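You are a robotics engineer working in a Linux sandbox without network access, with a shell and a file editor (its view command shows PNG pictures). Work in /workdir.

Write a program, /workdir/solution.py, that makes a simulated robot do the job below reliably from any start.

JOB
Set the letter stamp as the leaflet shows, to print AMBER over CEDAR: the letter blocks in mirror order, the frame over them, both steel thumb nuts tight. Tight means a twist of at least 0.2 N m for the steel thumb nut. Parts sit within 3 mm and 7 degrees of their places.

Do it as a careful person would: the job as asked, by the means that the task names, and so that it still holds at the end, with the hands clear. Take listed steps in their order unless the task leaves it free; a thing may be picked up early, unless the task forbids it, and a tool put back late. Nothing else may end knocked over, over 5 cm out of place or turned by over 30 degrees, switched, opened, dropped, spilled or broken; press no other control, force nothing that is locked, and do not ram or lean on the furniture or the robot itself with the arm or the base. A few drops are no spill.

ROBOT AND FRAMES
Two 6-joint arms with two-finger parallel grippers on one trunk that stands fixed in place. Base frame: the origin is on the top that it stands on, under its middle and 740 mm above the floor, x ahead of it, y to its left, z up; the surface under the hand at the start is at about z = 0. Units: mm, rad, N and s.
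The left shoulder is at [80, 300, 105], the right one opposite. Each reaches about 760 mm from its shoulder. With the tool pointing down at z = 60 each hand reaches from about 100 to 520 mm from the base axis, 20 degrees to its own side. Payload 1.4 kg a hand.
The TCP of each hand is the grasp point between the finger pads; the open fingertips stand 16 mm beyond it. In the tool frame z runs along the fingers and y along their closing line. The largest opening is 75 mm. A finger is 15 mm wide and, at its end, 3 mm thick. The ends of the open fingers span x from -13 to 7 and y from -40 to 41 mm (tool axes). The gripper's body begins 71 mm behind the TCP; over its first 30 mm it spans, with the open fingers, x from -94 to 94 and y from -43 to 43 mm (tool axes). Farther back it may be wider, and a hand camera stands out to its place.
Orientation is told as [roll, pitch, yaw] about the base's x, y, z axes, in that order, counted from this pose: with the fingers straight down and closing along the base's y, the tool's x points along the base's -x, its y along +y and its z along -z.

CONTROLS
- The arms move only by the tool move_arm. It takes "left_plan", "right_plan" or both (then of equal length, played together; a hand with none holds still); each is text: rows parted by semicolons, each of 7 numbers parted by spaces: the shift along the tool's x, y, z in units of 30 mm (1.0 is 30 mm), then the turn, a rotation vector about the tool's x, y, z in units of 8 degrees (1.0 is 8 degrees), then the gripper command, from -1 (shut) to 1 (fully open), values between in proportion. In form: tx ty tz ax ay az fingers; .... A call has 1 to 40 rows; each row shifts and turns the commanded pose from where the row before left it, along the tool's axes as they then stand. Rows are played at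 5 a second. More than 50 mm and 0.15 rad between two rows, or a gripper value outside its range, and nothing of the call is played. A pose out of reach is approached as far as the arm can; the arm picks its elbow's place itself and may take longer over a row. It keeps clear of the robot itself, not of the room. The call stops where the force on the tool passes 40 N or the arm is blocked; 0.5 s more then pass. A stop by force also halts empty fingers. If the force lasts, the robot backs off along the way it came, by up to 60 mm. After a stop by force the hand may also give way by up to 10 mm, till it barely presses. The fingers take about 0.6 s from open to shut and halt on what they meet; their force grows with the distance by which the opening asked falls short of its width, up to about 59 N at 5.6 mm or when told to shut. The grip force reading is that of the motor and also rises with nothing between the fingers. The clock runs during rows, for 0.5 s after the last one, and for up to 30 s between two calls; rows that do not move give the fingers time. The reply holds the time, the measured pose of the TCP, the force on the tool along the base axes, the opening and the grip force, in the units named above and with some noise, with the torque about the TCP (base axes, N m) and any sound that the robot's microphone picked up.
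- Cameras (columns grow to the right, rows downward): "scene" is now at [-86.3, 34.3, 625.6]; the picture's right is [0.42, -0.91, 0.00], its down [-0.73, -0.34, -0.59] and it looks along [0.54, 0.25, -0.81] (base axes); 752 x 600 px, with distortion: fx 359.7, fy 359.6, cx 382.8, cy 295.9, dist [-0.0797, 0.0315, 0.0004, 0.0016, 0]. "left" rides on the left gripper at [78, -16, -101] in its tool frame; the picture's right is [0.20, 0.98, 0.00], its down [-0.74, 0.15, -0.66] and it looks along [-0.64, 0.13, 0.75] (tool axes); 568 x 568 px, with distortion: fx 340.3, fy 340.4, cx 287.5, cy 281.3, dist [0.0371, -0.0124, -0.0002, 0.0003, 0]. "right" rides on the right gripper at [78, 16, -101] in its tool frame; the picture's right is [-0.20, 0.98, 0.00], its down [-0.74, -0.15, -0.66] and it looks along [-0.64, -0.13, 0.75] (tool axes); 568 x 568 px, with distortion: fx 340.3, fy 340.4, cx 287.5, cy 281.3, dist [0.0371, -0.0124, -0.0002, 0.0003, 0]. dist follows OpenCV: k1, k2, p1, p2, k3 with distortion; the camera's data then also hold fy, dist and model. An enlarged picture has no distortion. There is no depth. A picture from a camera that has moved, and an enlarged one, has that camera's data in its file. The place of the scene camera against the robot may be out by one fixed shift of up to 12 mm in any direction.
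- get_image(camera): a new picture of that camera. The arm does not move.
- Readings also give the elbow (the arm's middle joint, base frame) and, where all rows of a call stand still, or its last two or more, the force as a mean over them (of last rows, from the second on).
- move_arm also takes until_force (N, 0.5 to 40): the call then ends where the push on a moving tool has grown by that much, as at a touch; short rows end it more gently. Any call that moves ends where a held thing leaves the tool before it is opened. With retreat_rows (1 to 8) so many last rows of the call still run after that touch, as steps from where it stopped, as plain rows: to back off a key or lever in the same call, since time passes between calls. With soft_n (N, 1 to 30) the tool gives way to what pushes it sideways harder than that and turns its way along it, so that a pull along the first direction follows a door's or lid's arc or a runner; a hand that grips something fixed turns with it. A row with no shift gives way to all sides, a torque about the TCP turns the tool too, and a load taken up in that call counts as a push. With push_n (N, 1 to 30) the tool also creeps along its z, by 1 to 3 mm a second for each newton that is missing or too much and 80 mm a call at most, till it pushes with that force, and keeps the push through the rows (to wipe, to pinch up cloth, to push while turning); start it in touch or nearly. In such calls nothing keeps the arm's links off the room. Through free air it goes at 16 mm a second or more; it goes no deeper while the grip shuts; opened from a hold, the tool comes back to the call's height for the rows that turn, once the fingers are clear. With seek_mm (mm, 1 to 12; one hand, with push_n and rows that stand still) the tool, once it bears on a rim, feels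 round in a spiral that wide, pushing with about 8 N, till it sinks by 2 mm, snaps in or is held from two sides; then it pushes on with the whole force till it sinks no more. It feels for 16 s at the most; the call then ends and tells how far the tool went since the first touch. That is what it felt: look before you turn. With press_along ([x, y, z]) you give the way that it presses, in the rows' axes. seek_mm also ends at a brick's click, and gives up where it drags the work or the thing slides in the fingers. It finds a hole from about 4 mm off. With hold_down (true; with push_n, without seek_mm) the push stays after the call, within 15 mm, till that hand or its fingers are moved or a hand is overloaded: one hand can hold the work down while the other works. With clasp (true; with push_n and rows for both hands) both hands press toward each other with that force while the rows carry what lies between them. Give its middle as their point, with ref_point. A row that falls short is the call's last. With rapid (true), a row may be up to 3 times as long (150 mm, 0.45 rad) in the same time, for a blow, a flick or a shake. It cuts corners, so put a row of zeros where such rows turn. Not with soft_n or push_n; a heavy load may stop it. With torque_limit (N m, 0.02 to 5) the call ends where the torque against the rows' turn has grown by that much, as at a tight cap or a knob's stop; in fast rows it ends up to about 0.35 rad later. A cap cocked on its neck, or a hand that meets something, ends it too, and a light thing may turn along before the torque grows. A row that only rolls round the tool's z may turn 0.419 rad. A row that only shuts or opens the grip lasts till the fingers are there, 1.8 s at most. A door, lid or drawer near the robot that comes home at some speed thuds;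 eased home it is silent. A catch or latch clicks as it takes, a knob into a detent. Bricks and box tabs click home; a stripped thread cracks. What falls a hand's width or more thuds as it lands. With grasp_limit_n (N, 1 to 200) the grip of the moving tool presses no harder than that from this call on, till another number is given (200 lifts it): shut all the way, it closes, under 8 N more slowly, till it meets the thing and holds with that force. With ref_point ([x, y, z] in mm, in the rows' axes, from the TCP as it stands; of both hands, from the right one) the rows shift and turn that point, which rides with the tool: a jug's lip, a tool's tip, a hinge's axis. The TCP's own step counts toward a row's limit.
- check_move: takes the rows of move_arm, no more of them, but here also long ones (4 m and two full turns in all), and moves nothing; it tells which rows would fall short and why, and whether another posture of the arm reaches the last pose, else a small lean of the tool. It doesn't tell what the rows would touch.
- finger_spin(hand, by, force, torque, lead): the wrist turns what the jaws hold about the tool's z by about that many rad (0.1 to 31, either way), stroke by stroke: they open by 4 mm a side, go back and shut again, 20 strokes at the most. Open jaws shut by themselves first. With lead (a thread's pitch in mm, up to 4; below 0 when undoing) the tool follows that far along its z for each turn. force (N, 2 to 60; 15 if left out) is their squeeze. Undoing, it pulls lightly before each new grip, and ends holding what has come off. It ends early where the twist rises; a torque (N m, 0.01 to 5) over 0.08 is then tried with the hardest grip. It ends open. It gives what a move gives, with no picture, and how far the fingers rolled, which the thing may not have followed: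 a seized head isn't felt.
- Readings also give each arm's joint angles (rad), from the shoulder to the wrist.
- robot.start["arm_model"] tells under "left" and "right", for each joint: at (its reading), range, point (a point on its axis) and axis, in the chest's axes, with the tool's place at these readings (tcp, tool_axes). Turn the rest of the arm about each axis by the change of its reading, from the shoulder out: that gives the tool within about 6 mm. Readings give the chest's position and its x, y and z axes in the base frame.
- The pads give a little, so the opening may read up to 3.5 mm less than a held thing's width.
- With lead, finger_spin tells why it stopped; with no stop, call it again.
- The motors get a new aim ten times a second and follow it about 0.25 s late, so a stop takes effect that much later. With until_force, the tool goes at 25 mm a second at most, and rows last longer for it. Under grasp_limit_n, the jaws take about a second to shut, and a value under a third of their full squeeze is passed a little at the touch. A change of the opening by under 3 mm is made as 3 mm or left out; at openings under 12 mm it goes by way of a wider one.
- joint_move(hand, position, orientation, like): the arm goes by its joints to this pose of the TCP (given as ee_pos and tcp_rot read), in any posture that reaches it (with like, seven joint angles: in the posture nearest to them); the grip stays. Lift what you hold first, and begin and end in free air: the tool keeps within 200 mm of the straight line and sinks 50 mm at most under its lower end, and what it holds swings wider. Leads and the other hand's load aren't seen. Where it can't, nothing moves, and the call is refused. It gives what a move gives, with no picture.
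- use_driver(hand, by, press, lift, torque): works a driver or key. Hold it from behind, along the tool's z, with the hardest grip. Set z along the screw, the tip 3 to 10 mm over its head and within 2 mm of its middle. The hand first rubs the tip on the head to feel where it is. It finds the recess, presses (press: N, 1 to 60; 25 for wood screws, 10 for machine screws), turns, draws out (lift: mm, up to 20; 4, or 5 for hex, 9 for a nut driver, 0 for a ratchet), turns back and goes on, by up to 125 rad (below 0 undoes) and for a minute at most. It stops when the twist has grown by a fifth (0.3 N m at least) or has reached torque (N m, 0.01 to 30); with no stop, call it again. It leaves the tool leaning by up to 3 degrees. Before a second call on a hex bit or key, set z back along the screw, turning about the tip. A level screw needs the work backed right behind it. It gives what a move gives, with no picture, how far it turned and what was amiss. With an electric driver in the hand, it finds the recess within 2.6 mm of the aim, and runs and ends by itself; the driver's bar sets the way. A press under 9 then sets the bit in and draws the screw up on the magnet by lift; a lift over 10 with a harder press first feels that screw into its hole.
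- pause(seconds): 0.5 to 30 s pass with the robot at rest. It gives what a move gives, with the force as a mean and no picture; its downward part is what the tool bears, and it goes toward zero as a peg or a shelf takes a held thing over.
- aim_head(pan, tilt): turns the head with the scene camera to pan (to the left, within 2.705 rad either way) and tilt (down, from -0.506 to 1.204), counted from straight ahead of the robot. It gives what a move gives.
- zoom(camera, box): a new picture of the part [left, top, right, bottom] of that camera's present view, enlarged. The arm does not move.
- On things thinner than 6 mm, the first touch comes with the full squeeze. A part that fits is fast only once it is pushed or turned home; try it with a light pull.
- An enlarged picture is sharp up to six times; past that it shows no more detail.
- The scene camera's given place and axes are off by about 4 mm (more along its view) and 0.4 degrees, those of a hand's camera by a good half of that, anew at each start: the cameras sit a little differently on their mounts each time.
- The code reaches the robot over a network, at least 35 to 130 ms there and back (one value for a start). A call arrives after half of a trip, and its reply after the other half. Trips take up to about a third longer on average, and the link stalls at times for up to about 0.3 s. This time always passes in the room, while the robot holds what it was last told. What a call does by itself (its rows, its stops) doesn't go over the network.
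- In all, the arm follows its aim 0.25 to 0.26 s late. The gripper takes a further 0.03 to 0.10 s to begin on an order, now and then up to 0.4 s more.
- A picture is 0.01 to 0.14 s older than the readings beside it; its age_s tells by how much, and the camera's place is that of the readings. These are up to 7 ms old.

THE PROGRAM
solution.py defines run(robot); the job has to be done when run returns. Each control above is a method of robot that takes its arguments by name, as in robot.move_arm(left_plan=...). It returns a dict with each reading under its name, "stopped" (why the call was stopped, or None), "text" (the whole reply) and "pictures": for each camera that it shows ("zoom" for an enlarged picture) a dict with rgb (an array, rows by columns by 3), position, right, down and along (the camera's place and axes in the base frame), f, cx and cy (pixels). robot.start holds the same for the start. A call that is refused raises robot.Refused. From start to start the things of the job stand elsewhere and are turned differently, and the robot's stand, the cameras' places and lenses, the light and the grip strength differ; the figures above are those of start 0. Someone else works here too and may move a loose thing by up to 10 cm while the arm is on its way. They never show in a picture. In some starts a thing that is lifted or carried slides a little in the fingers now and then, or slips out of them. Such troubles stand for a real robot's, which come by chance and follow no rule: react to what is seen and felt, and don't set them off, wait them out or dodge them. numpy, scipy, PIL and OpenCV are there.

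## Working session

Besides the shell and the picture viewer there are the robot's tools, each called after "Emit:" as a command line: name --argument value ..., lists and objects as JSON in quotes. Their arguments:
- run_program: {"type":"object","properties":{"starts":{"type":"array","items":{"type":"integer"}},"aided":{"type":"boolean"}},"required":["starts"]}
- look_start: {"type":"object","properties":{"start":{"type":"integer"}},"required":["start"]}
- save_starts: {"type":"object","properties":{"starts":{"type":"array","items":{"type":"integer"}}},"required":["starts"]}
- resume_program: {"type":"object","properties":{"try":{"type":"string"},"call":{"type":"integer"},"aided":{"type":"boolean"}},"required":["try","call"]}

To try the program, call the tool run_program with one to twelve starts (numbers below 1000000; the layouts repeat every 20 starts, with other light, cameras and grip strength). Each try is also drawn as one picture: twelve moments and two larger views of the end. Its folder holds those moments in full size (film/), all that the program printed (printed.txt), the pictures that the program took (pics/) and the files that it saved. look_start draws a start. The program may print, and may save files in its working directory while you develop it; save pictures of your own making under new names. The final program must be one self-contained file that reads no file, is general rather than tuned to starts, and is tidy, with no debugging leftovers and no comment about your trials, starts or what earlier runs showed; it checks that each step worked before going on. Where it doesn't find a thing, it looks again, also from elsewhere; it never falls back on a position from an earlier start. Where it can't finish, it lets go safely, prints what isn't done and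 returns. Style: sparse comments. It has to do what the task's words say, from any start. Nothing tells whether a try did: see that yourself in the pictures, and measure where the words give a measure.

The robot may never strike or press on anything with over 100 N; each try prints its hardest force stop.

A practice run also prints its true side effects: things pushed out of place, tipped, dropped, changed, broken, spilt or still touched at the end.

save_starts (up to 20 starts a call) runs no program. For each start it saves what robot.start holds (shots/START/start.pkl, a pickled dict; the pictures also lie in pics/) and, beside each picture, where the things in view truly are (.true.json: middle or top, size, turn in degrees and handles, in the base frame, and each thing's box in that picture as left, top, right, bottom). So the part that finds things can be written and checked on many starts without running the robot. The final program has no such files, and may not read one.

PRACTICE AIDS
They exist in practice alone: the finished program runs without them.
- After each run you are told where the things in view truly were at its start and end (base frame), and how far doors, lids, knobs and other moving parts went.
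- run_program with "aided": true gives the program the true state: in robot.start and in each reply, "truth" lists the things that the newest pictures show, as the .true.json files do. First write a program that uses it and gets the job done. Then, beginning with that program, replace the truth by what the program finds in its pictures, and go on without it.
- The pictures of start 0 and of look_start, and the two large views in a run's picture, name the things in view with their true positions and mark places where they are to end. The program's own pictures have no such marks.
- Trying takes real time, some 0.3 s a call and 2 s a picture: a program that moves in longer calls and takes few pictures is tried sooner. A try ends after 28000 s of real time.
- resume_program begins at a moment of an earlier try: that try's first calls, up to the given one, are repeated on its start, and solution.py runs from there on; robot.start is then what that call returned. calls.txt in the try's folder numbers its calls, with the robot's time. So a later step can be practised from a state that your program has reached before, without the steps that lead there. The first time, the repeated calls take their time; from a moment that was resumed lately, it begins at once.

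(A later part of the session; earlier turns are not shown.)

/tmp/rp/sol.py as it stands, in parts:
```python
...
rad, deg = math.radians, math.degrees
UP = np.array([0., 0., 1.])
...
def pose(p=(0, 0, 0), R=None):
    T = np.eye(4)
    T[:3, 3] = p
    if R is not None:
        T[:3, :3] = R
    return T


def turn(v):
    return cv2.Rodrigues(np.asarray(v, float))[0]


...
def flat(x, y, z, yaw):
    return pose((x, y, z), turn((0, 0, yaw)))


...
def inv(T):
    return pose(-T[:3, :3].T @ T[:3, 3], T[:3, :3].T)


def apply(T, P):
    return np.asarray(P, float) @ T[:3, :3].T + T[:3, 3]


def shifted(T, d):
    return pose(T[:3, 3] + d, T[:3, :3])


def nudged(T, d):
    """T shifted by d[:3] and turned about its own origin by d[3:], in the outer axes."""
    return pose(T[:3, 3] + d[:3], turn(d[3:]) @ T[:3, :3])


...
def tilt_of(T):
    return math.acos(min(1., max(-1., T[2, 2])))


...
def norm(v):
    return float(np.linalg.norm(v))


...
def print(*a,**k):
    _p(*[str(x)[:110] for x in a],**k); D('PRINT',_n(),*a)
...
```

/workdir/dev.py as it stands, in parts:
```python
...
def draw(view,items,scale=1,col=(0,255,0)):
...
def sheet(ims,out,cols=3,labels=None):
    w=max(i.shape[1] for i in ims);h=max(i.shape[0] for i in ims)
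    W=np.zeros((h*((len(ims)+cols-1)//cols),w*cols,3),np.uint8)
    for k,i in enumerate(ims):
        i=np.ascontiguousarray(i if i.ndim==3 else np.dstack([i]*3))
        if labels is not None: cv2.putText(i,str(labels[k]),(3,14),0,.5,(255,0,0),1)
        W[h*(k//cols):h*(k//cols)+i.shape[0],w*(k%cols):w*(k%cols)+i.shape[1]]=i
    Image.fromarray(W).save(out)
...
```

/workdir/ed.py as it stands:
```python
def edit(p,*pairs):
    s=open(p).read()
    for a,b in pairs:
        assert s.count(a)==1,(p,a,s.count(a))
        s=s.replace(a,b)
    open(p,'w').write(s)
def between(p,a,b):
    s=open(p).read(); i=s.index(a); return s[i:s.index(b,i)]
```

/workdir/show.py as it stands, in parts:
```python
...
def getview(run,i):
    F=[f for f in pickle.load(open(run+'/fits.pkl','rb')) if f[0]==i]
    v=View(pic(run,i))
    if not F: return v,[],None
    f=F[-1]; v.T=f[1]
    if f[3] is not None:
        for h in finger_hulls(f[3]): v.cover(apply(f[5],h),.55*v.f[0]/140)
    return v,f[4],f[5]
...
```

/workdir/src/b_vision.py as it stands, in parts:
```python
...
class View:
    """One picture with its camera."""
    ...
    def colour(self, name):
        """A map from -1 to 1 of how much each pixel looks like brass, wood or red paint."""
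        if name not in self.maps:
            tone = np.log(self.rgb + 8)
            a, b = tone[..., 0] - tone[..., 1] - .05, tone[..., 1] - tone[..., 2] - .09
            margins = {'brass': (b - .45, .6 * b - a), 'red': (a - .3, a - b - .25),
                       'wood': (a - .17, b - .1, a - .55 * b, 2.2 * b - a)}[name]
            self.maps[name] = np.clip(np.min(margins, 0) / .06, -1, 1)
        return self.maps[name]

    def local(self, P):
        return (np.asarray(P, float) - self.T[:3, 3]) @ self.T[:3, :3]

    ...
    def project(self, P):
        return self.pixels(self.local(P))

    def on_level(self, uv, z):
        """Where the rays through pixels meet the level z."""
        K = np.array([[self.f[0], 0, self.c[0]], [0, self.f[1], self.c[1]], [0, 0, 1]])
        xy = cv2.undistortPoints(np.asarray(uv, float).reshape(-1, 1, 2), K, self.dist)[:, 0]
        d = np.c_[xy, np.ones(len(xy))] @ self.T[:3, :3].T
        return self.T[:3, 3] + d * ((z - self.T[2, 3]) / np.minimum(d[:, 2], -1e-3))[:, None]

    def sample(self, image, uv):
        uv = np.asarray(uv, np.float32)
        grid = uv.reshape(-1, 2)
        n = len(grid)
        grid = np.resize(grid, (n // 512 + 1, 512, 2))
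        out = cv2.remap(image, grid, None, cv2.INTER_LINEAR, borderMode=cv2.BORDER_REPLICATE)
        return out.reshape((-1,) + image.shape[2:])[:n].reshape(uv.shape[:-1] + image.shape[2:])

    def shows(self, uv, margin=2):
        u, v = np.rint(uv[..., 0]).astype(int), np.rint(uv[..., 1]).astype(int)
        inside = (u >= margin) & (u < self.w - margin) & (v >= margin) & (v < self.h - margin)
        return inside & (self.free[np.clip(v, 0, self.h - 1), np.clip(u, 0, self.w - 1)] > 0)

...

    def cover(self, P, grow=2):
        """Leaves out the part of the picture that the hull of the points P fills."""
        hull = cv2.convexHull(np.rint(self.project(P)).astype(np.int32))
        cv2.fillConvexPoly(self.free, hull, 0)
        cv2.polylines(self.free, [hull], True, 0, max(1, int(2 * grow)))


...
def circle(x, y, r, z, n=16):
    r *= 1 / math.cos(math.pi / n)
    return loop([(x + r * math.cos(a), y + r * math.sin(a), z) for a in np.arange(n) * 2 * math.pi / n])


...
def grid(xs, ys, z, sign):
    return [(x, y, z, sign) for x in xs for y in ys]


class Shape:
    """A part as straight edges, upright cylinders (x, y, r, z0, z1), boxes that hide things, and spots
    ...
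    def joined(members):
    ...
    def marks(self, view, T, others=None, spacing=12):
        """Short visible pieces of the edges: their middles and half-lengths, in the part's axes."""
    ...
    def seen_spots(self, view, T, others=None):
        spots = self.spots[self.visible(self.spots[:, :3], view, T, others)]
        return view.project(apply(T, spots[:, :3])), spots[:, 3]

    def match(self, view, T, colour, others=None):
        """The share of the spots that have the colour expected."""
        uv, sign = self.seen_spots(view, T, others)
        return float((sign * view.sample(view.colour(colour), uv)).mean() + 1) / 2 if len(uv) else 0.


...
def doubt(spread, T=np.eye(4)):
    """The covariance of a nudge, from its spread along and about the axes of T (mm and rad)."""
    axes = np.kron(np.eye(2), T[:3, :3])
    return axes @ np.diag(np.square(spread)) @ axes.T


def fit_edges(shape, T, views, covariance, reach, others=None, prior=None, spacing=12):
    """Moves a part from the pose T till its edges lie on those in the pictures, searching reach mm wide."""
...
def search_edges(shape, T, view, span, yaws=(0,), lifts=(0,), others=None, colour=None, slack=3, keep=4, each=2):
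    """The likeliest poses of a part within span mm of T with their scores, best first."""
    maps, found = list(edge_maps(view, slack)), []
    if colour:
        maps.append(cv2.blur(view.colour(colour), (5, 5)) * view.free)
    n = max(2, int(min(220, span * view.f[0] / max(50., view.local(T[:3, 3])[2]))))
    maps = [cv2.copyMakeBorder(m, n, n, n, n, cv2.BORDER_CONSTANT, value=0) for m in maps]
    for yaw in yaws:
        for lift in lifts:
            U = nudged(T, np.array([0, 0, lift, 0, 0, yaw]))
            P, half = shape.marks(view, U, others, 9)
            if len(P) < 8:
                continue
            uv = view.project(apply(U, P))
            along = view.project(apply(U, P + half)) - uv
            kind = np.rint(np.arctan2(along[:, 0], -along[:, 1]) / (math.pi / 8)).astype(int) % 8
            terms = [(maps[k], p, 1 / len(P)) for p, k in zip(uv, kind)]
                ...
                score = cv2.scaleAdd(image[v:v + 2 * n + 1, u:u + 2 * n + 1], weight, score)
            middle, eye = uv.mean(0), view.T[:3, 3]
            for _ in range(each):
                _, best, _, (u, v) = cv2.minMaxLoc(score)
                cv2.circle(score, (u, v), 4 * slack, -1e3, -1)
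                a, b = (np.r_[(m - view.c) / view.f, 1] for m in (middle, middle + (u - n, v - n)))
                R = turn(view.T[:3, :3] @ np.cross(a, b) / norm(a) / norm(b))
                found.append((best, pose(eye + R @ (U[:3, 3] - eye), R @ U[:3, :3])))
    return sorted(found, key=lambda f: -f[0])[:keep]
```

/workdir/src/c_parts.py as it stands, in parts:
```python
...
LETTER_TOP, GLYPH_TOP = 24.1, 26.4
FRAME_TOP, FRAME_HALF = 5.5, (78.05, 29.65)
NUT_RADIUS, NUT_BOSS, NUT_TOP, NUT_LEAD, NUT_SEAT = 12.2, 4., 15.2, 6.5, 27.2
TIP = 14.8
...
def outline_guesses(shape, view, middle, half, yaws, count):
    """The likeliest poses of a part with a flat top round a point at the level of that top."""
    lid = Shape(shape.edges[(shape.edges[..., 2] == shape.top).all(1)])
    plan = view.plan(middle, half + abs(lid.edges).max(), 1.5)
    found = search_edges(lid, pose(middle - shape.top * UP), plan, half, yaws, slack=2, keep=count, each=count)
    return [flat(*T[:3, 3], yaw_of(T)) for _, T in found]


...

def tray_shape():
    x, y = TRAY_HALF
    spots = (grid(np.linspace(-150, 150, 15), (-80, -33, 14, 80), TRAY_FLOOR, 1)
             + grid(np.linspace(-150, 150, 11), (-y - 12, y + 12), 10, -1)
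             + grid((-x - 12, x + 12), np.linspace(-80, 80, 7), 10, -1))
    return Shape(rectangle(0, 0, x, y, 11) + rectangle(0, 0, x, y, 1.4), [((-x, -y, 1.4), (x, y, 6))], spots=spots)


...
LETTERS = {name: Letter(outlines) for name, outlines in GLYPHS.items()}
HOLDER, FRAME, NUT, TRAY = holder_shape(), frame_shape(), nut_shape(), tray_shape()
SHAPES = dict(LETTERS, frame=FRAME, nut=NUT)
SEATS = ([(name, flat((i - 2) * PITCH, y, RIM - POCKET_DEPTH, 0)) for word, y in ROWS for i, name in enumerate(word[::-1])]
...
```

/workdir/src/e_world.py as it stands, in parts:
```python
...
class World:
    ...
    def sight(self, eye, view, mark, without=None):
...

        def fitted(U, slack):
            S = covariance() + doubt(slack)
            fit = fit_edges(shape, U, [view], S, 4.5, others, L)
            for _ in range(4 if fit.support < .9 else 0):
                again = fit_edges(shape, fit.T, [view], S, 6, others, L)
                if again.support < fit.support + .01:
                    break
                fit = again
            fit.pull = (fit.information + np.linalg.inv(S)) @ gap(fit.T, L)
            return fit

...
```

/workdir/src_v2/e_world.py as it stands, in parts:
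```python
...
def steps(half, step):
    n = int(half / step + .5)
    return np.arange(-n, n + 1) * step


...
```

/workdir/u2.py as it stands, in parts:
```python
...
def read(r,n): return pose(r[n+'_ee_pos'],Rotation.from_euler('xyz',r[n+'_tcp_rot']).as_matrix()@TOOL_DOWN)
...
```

View /tmp/a.png

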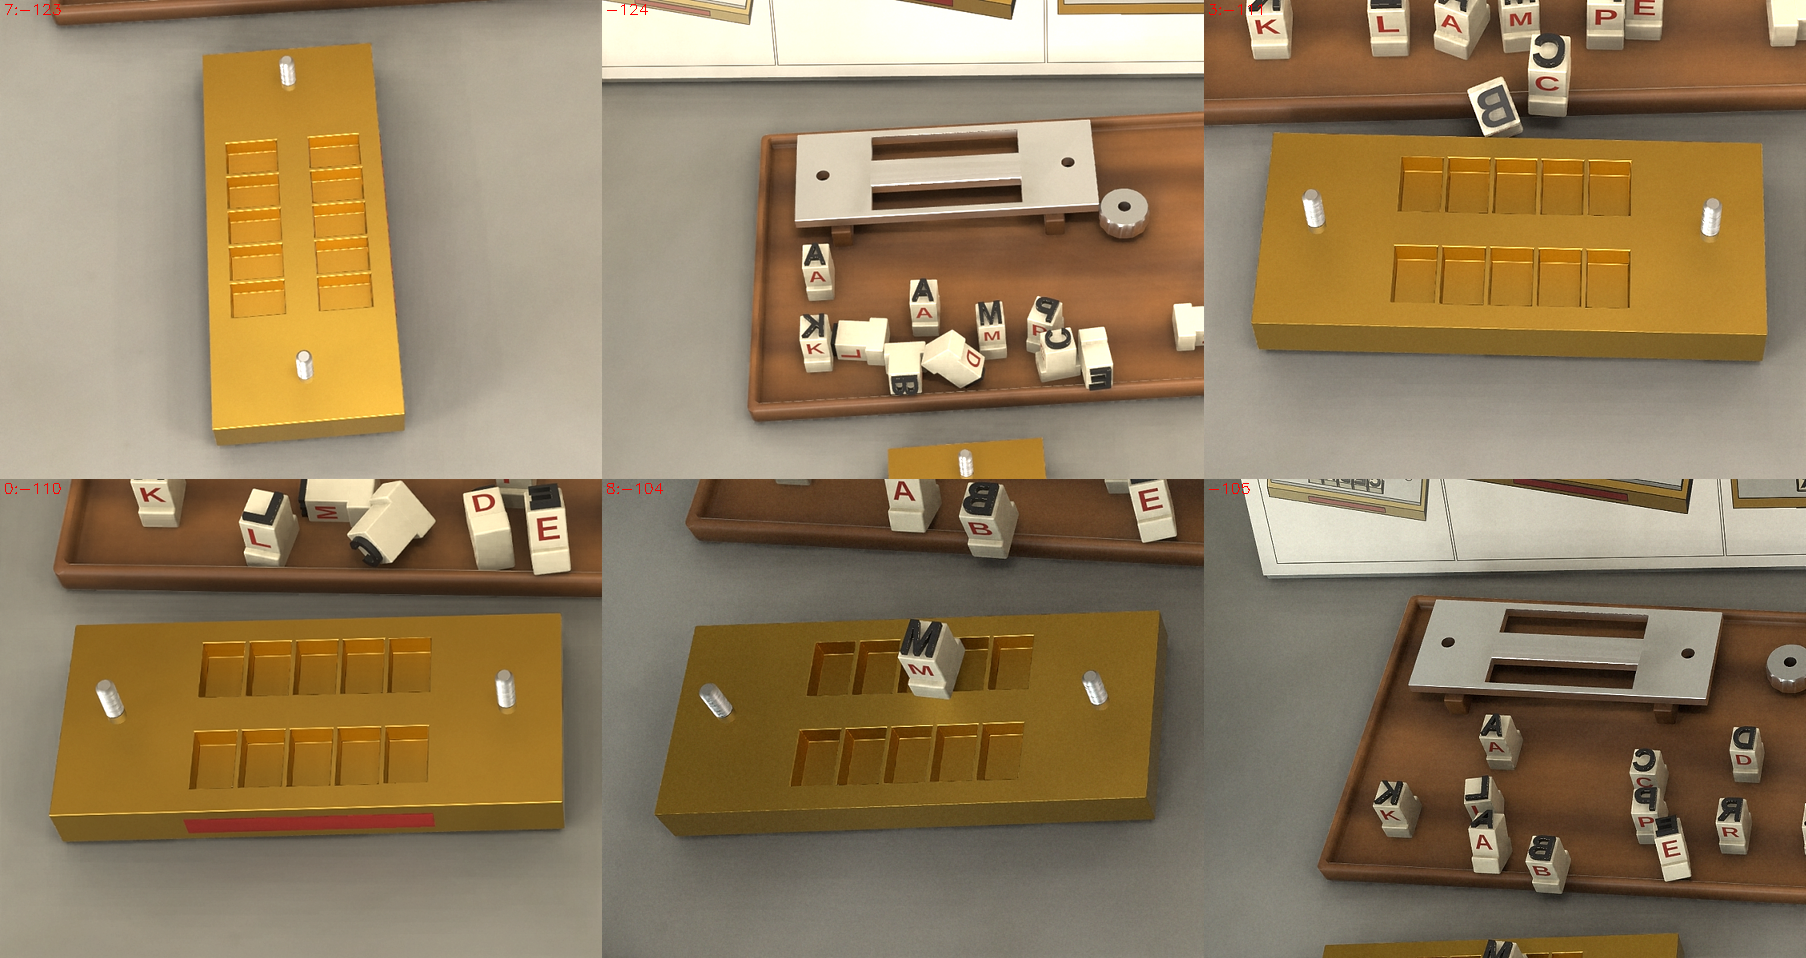

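```bash
cd /workdir && cp -r src src_v4 && grep -n "search_edges" src/*.py | cut -c1-170; sed -n '/def patch/,/def check_seats/p' src/e_world.py | tail -42; cat > /tmp/m.py <<'E'
exec(open('show.py').read().split("if __name__")[0])
v,parts,T=getview('runs/027_start37',444); tray=dict(parts)['tray']
for uv in ([279,168],[301,168],[290,288],[312,288],[550,151],[573,151],[568,268],[594,268]):
    print(uv,apply(inv(tray),v.on_level(uv,18.2)[0]))
for uv in ([400,500],[400,492],[200,400],[208,400]): print(uv,apply(inv(tray),v.on_level(uv,11)[0]))
E
python /tmp/m.py
```

```text
src/b_vision.py:283:def search_edges(shape, T, view, span, yaws=(0,), lifts=(0,), others=None, colour=None, slack=3, keep=4, each=2):
src/c_parts.py:123:    found = search_edges(lid, pose(middle - shape.top * UP), plan, half, yaws, slack=2, keep=count, each=count)
src/d_hand.py:141:        guesses = [pose(U[:3, 3]) for _, U in search_edges(shape, np.eye(4), view, 9, keep=2)] + [np.eye(4)]
src/e_world.py:121:                found = search_edges(shape, nudged(L, np.r_[0, 0, 0, tilt, 0]), view, 12 + 3 * max(spread[:2]),
        best = (-1., None)
        for yaw in np.radians(np.arange(-180, 0, 3)):
            out = np.maximum(abs(A * math.cos(yaw) + B * math.sin(yaw)) - half[0],
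                             abs(B * math.cos(yaw) - A * math.sin(yaw)) - half[1])
            inside, edge, outside = out < 0, (out < 0) & (out > -14), (out > 4) & (out < 18)
            kernel = inside / inside.sum() + edge / edge.sum() - outside / outside.sum()
            score = cv2.filter2D(seen, -1, kernel, anchor=(int(np.argmin(abs(reach))),) * 2, borderType=cv2.BORDER_REPLICATE)
            i = np.unravel_index(score.argmax(), score.shape)
            best = max(best, (score[i], flat(X[i], Y[i], 0, yaw)), key=lambda b: b[0])
        return best[1]

    def locate(self, mark, wide):
        """Finds a landmark with the scene camera, near where it was or else anywhere; gives an enlarged picture."""
        before, anywhere = mark.T, self.patch(wide, mark)
        if mark.known and abs(gap(anywhere, before)[5]) > math.pi / 2:
            anywhere = anywhere @ flat(0, 0, 0, math.pi)
        for T, spread in ((before, 5), (anywhere, 10), (before, 35)) if mark.known else ((anywhere, 10), (anywhere, 30)):
            mark.put(T, spread)
            view = self.head.zoom(mark.corners(30), 2.5 * spread)
            if self.sight(self.head, view, mark):
                self.oriented &= mark is self.tray or norm(gap(mark.T, before)[:2]) < 5
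                mark.known = True
                return view
        mark.put(before)
        raise Trouble('the %s is not in sight' % mark.name)

    def orient(self, view):
        """Turns the holder's axes so that its red strip is in front, if the picture shows a long side well."""
        T = self.holder.T
        eye = apply(inv(T), view.T[:3, 3])
        side = math.copysign(1, eye[1])
        P = np.array([(x, side * 36.1, z) for x in np.linspace(-25, 25, 11) for z in (11.5, 13, 14.5)])
        P = P[HOLDER.visible(P, view, T, Shape.joined([(p.shape, p.T) for p in self.parts + [self.tray]]))]
        facing = (abs(eye[1]) - 36) / norm(eye)
        if len(P) > 12 and facing > .1:
            uv = view.project(apply(T, P))
            red, brass = ((view.sample(view.colour(name), uv) > 0).mean() for name in ('red', 'brass'))
            self.oriented = red > .5 or (brass > .8 and facing > .25)
            if self.oriented and (side > 0) == (red > .5):
                self.belief.x[self.holder.block.start + 2] += math.pi

    def check_seats(self, view):
[279, 168] [-113.28   77.86   18.2 ]
[301, 168] [-103.9    77.06   18.2 ]
[290, 288] [-114.61   12.65   18.2 ]
[312, 288] [-105.64   11.89   18.2 ]
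[550, 151] [ 3.94 77.58 18.2 ]
[573, 151] [13.82 76.73 18.2 ]
[568, 268] [ 0.61 13.28 18.2 ]
[594, 268] [11.3  12.37 18.2 ]
[400, 500] [-81.4 -88.2  11. ]
[400, 492] [-80.95 -84.59  11.  ]
[200, 400] [-154.94  -34.89   11.  ]
[208, 400] [-151.76  -35.16   11.  ]
```

```bash
cd /workdir && cat > /tmp/e1.py <<'E'
from ed import *
edit('src/b_vision.py',
('''def search_edges(shape, T, view, span, yaws=(0,), lifts=(0,), others=None, colour=None, slack=3, keep=4, each=2):
    """The likeliest poses of a part within span mm of T with their scores, best first."""
''','''def variants(T, yaws, lifts=(0,)):
    return [nudged(T, np.array([0, 0, lift, 0, 0, yaw])) for yaw in yaws for lift in lifts]


def search_edges(shape, poses, view, span, others=None, colour=None, slack=3, keep=4, each=2):
    """The likeliest poses of a part within span mm of those given, best first."""
'''),
("view.local(T[:3, 3])[2]))))\n    maps = [cv2","view.local(poses[0][:3, 3])[2]))))\n    maps = [cv2"),
(between('src/b_vision.py',"    for yaw in yaws:\n        for lift in lifts:","    return sorted(found"),
'''    for U in poses:
        P, half = shape.marks(view, U, others, 9)
        if len(P) < 8:
            continue
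        uv = view.project(apply(U, P))
        along = view.project(apply(U, P + half)) - uv
        kind = np.rint(np.arctan2(along[:, 0], -along[:, 1]) / (math.pi / 8)).astype(int) % 8
        terms = [(maps[k], p, 1 / len(P)) for p, k in zip(uv, kind)]
        if colour:
            spots, signs = shape.seen_spots(view, U, others)
            terms += [(maps[8], p, .4 * sign / len(signs)) for p, sign in zip(spots, signs)]
        score = np.zeros((2 * n + 1, 2 * n + 1), np.float32)
        for image, p, weight in terms:
            u, v = np.rint(p).astype(int)
            score = cv2.scaleAdd(image[v:v + 2 * n + 1, u:u + 2 * n + 1], weight, score)
        middle, eye = uv.mean(0), view.T[:3, 3]
        for _ in range(each):
            _, best, _, (u, v) = cv2.minMaxLoc(score)
            cv2.circle(score, (u, v), 4 * slack, -1e3, -1)
            a, b = (np.r_[(m - view.c) / view.f, 1] for m in (middle, middle + (u - n, v - n)))
            R = turn(view.T[:3, :3] @ np.cross(a, b) / norm(a) / norm(b))
            found.append((best, pose(eye + R @ (U[:3, 3] - eye), R @ U[:3, :3])))
'''),
("    return sorted(found, key=lambda f: -f[0])[:keep]","    return [T for _, T in sorted(found, key=lambda f: -f[0])[:keep]]"),
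('''looks like brass, wood or red paint."""''','''looks like brass, wood, red paint or a letter block."""'''),
("""'wood': (a - .17, b - .1, a - .55 * b, 2.2 * b - a)}[name]""",
"""'wood': (a - .17, b - .1, a - .55 * b, 2.2 * b - a),
                       'cream': (.17 - a, .4 - b, (self.grey - np.median(self.grey) - .05) / 4)}[name]"""),
('''    def cover(self, P, grow=2):''','''    def centred(self, point, half, scale):
        """What lies half mm around a point, as a camera turned to it would see it with scale pixels to the mm."""
        n, eye = int(half * scale), self.T[:3, 3]
        along = (point - eye) / norm(point - eye)
        R = turn(np.cross(self.T[:3, 2], along) / np.sinc(math.acos(min(1., self.T[:3, 2] @ along)) / math.pi)) @ self.T[:3, :3]
        X, Y = np.meshgrid(*[np.arange(-n, n + 1) / scale] * 2)
        uv = self.project(point + X[..., None] * R[:, 0] + Y[..., None] * R[:, 1])
        view = View(dict(rgb=self.sample(self.rgb, uv), position=eye, f=scale * norm(point - eye), cx=n, cy=n,
                         right=R[:, 0], down=R[:, 1], along=R[:, 2]), blur=.3)
        view.free = self.shows(uv).astype(np.uint8)
        return view

    def cover(self, P, grow=2):'''))
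edit('src/c_parts.py',
("search_edges(lid, pose(middle - shape.top * UP), plan, half, yaws, slack=2, keep=count, each=count)","search_edges(lid, variants(pose(middle - shape.top * UP), yaws), plan, half, slack=2, keep=count, each=count)"),
("for _, T in found]","for T in found]"),
("def tray_shape():",'''def fallen_letter_shape():
    """Any letter block in any pose, with its origin in its middle."""
    spots = [(x, y, z, 1) for z in (11, 22) for x, y in ((6.5, 4), (6.5, -4), (-6.5, 4), (-6.5, -4), (4.5, 7.5),
                                                         (-4.5, 7.5), (4.5, -7.5), (-4.5, -7.5))]
    spots += grid((-6.5, 6.5), (-6, 6), 4, 1) + grid((-3, 3), (-10, 10), 4, 1) + grid((-3, 3), (-6, 0, 6), .3, 1)
    spots += grid((-4, 4), (-5, 0, 5), GLYPH_TOP + .1, -1)
    letter = LETTERS['A'].rough
    return Shape.joined([(Shape(letter.edges, letter.boxes, spots=spots), pose((0, 0, -13)))])


def fallen_nut_shape():
    """A nut in any pose, with its origin in the middle of its head."""
    half = (NUT_TOP - NUT_BOSS) / 2
    edges, boxes, frames, posts = [], [], [], [(0, 0, NUT_RADIUS, -half, half), (0, 0, BOSS_RADIUS, -half - NUT_BOSS, -half)]
    for _, _, r, z0, z1 in posts:
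        edges += circle(0, 0, r, z0) + circle(0, 0, r, z1)
        boxes += [((-.97 * r, -.2 * r, z0), (.97 * r, .2 * r, z1))] * 8
        frames += [flat(0, 0, 0, a) for a in np.arange(8) * math.pi / 8]
    return Shape(edges + circle(0, 0, 3, half, 8) + circle(0, 0, 3, -half - NUT_BOSS, 8), boxes, posts, frames=frames)


def attitudes(step, spins):
    """Turns that point a part's axis every way, step rad apart."""
    return [turn(heading * UP) @ turn((0, tilt, 0)) @ turn((spin - heading) * UP)
            for tilt in np.linspace(0, math.pi, round(math.pi / step) + 1)
            for heading in np.linspace(0, 2 * math.pi, max(1, round(2 * math.pi * math.sin(tilt) / step)), False)
            for spin in spins]


def tray_shape():'''),
("NUT_RADIUS, NUT_BOSS, NUT_TOP, NUT_LEAD, NUT_SEAT = 12.2, 4., 15.2, 6.5, 27.2","NUT_RADIUS, BOSS_RADIUS, NUT_BOSS, NUT_TOP, NUT_LEAD, NUT_SEAT = 12.2, 6.5, 4., 15.2, 6.5, 27.2"),
("SHAPES = dict(LETTERS, frame=FRAME, nut=NUT)","FALLEN = {'fallen letter': fallen_letter_shape(), 'fallen nut': fallen_nut_shape()}\nSHAPES = dict(LETTERS, frame=FRAME, nut=NUT, **FALLEN)"))
edit('src/d_hand.py',("for _, U in search_edges(shape, np.eye(4), view, 9, keep=2)]","for U in search_edges(shape, [np.eye(4)], view, 9, keep=2)]"))
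edit('src/e_world.py',(between('src/e_world.py',"                found = search_edges(shape, nudged(L","\n        def fitted"),
'''                poses = variants(nudged(L, np.r_[0, 0, 0, tilt, 0]), steps(2 * spread[5], rad(3)),
                                 steps(1.5 * spread[2], view.local(L[:3, 3])[2] / 25))
                yield from search_edges(shape, poses, view, 12 + 3 * max(spread[:2]), others, mark.colour)
'''))
E
PYTHONPATH=. python /tmp/e1.py && cat > y1.py <<'E'
exec(open('show.py').read().split("if __name__")[0])
import time
# boss radius from the close-up of the upside-down nut
for i in (471,600):
    v,parts,T=getview('runs/027_start37',i)
    U=[U for n,U in parts if n=='nut'][-1]
    for r in (5.5,6,6.5,7,7.5):
        BOSS_RADIUS=r; sh=fallen_nut_shape()
        S=pose(U[:3,3]+(0,0,5.6 if i==471 else 9),turn((math.pi,0,0)))
        f=max((fit_edges(sh,shifted(S,(dx,dy,0)),[v],doubt((2,2,2,.05,.05,1e-4)),3,spacing=8) for dx in (-2,0,2) for dy in (-2,0,2)),key=lambda f:f.support)
        print(i,r,round(f.support,3),f.count,f.T[:3,3])
E
python y1.py
```

```text
471 5.5 0.673 111 [ 407.17 -216.18   12.83]
471 6 0.668 109 [ 406.88 -216.23   13.13]
471 6.5 0.656 119 [ 407.49 -216.19   12.45]
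471 7 0.729 123 [ 406.66 -216.     13.47]
471 7.5 0.848 127 [ 406.33 -215.99   13.86]
600 5.5 0.71 139 [108.78 -80.65  32.56]
600 6 0.732 140 [108.74 -80.54  32.47]
600 6.5 0.738 147 [108.83 -80.15  31.89]
600 7 0.756 157 [108.77 -80.52  32.41]
600 7.5 0.783 163 [108.66 -81.    33.02]
```

```bash
cd /workdir && sed -i 's/for r in (5.5,6,6.5,7,7.5)/for r in (7.3,7.6,7.9,8.2)/' y1.py && python y1.py; cat > y2.py <<'E'
exec(open('show.py').read().split("if __name__")[0])
import time
def rest_on(shape,T,eye,ground):
    ray=eye-T[:3,3]
    return shifted(T,ray*(ground-apply(T,shape.edges)[...,2].min())/ray[2])
ims=[]
for run,i,name in (('028_start7',124,'fallen letter'),('028_start20',111,'fallen letter'),('028_start13',113,'fallen letter'),('028_start28',106,'fallen nut'),('027_start37',445,'fallen nut')):
    v,parts,_=getview('runs/'+run,i); tray=dict(parts)['tray']
    shape=FALLEN[name]; t=time.time()
    middle=v.on_level((v.w/2,v.h/2),15)[0]
    c=v.centred(middle,110,1.5)
    R=attitudes(rad(25),np.arange(0,math.pi-.01,rad(30)) if 'letter' in name else (0,))
    found=search_edges(shape,[pose(middle,r) for r in R],c,95,None,'cream' if 'letter' in name else None,slack=2,keep=400,each=4)
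    t1=time.time()-t
    res=[]; tried=[]
    for U in found:
        U=rest_on(shape,U,v.T[:3,3],6.2)
        if sum(norm(U[:3,3]-p)<8 for p in tried)>=6: continue
        tried.append(U[:3,3])
        f=fit_edges(shape,U,[v],doubt((2,2,.5,.2,.2,.2)),2.5,spacing=6)
        f=fit_edges(shape,f.T,[v],doubt((2,2,.5,.2,.2,.2)),1.3,spacing=6)
        res.append((f.support,shape.match(v,f.T,'cream'),f.count,f.T))
    res.sort(key=lambda r:-r[0]-r[1]); best=[]
    for r in res:
        if all(norm(r[3][:3,3]-b[3][:3,3])>9 for b in best): best.append(r)
    print(run,len(R),round(t1,1),round(time.time()-t,1),len(tried))
    for s,m,n,T in best[:11 if 'letter' in name else 4]: print('   %.2f %.2f %d'%(s,m,n),T[:3,3].round(),round(deg(tilt_of(T))))
    ims.append(draw(v,[(shape,b[3],None) for b in best if b[0]>.72]))
sheet(ims[:4],'/tmp/a.png',2)
E
python y2.py
```

```text
471 7.3 0.851 129 [ 406.11 -215.88   14.14]
471 7.6 0.824 129 [ 406.53 -215.97   13.66]
471 7.9 0.78 128 [ 407.58 -216.4    12.42]
471 8.2 0.721 124 [ 407.42 -216.21   12.37]
600 7.3 0.792 158 [108.65 -80.85  32.83]
600 7.6 0.773 164 [108.7  -80.75  32.73]
600 7.9 0.686 168 [108.73 -80.83  32.91]
600 8.2 0.671 170 [108.81 -80.42  32.3 ]
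028_start7 384 0.9 4.9 176
   0.96 0.96 62 [318.  64.  19.] 134
   0.87 0.82 63 [314.  88.  16.] 78
   0.69 0.98 39 [528. 180.  20.] 137
   0.97 0.69 61 [337.  47.  20.] 5
   0.93 0.72 62 [331. 111.  16.] 90
   0.69 0.96 41 [527. 167.  21.] 139
   0.59 1.00 47 [520.  13.  20.] 151
   0.87 0.70 55 [350.  81.  16.] 107
   0.57 0.99 47 [521.  33.  19.] 151
   0.78 0.78 57 [329. 132.  22.] 56
   0.67 0.88 64 [325.  89.  20.] 8
028_start20 384 0.8 4.5 175
   0.94 1.00 60 [335.  92.  18.] 93
   0.96 0.87 65 [331.  35.  23.] 29
   0.92 0.79 65 [335.  57.  18.] 99
   0.99 0.71 59 [400. 116.  16.] 100
   0.89 0.80 49 [349. 110.  20.] 81
   0.73 0.92 46 [542. 103.  21.] 132
   0.67 0.94 38 [543. 121.  21.] 134
   0.98 0.62 58 [385.  91.  19.] 4
   0.97 0.61 60 [352. 174.  20.] 4
   0.98 0.59 58 [396. 173.  19.] 4
   0.55 1.00 57 [539. 203.  21.] 119
028_start13 384 0.9 4.2 155
   0.98 0.91 63 [335. -88.  17.] 90
   0.96 0.85 58 [ 383. -151.   19.] 4
   0.94 0.85 58 [375. -60.  19.] 3
   0.85 0.94 51 [ 337. -152.   19.] 152
   0.96 0.75 61 [ 338. -110.   19.] 4
   0.68 0.98 39 [521. -96.  19.] 137
   0.67 0.97 39 [520. -83.  21.] 137
   0.90 0.72 54 [340. -19.  23.] 39
   0.63 0.98 50 [533. -99.  14.] 87
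   0.97 0.61 64 [335. -31.  16.] 89
   0.59 0.98 52 [532. -82.  14.] 90
028_start28 64 0.2 4.3 126
   0.97 0.00 74 [401.  84.  18.] 3
   0.96 0.00 80 [377.  37.  19.] 38
   0.87 0.00 75 [363. 140.  19.] 128
   0.81 0.00 85 [301. 143.  20.] 56
027_start37 64 0.2 2.2 61
   0.80 0.00 74 [ 426. -119.   19.] 76
   0.78 0.00 72 [ 403. -214.   19.] 40
   0.77 0.00 68 [ 534. -130.   19.] 47
   0.72 0.00 74 [ 353. -130.   19.] 81
```

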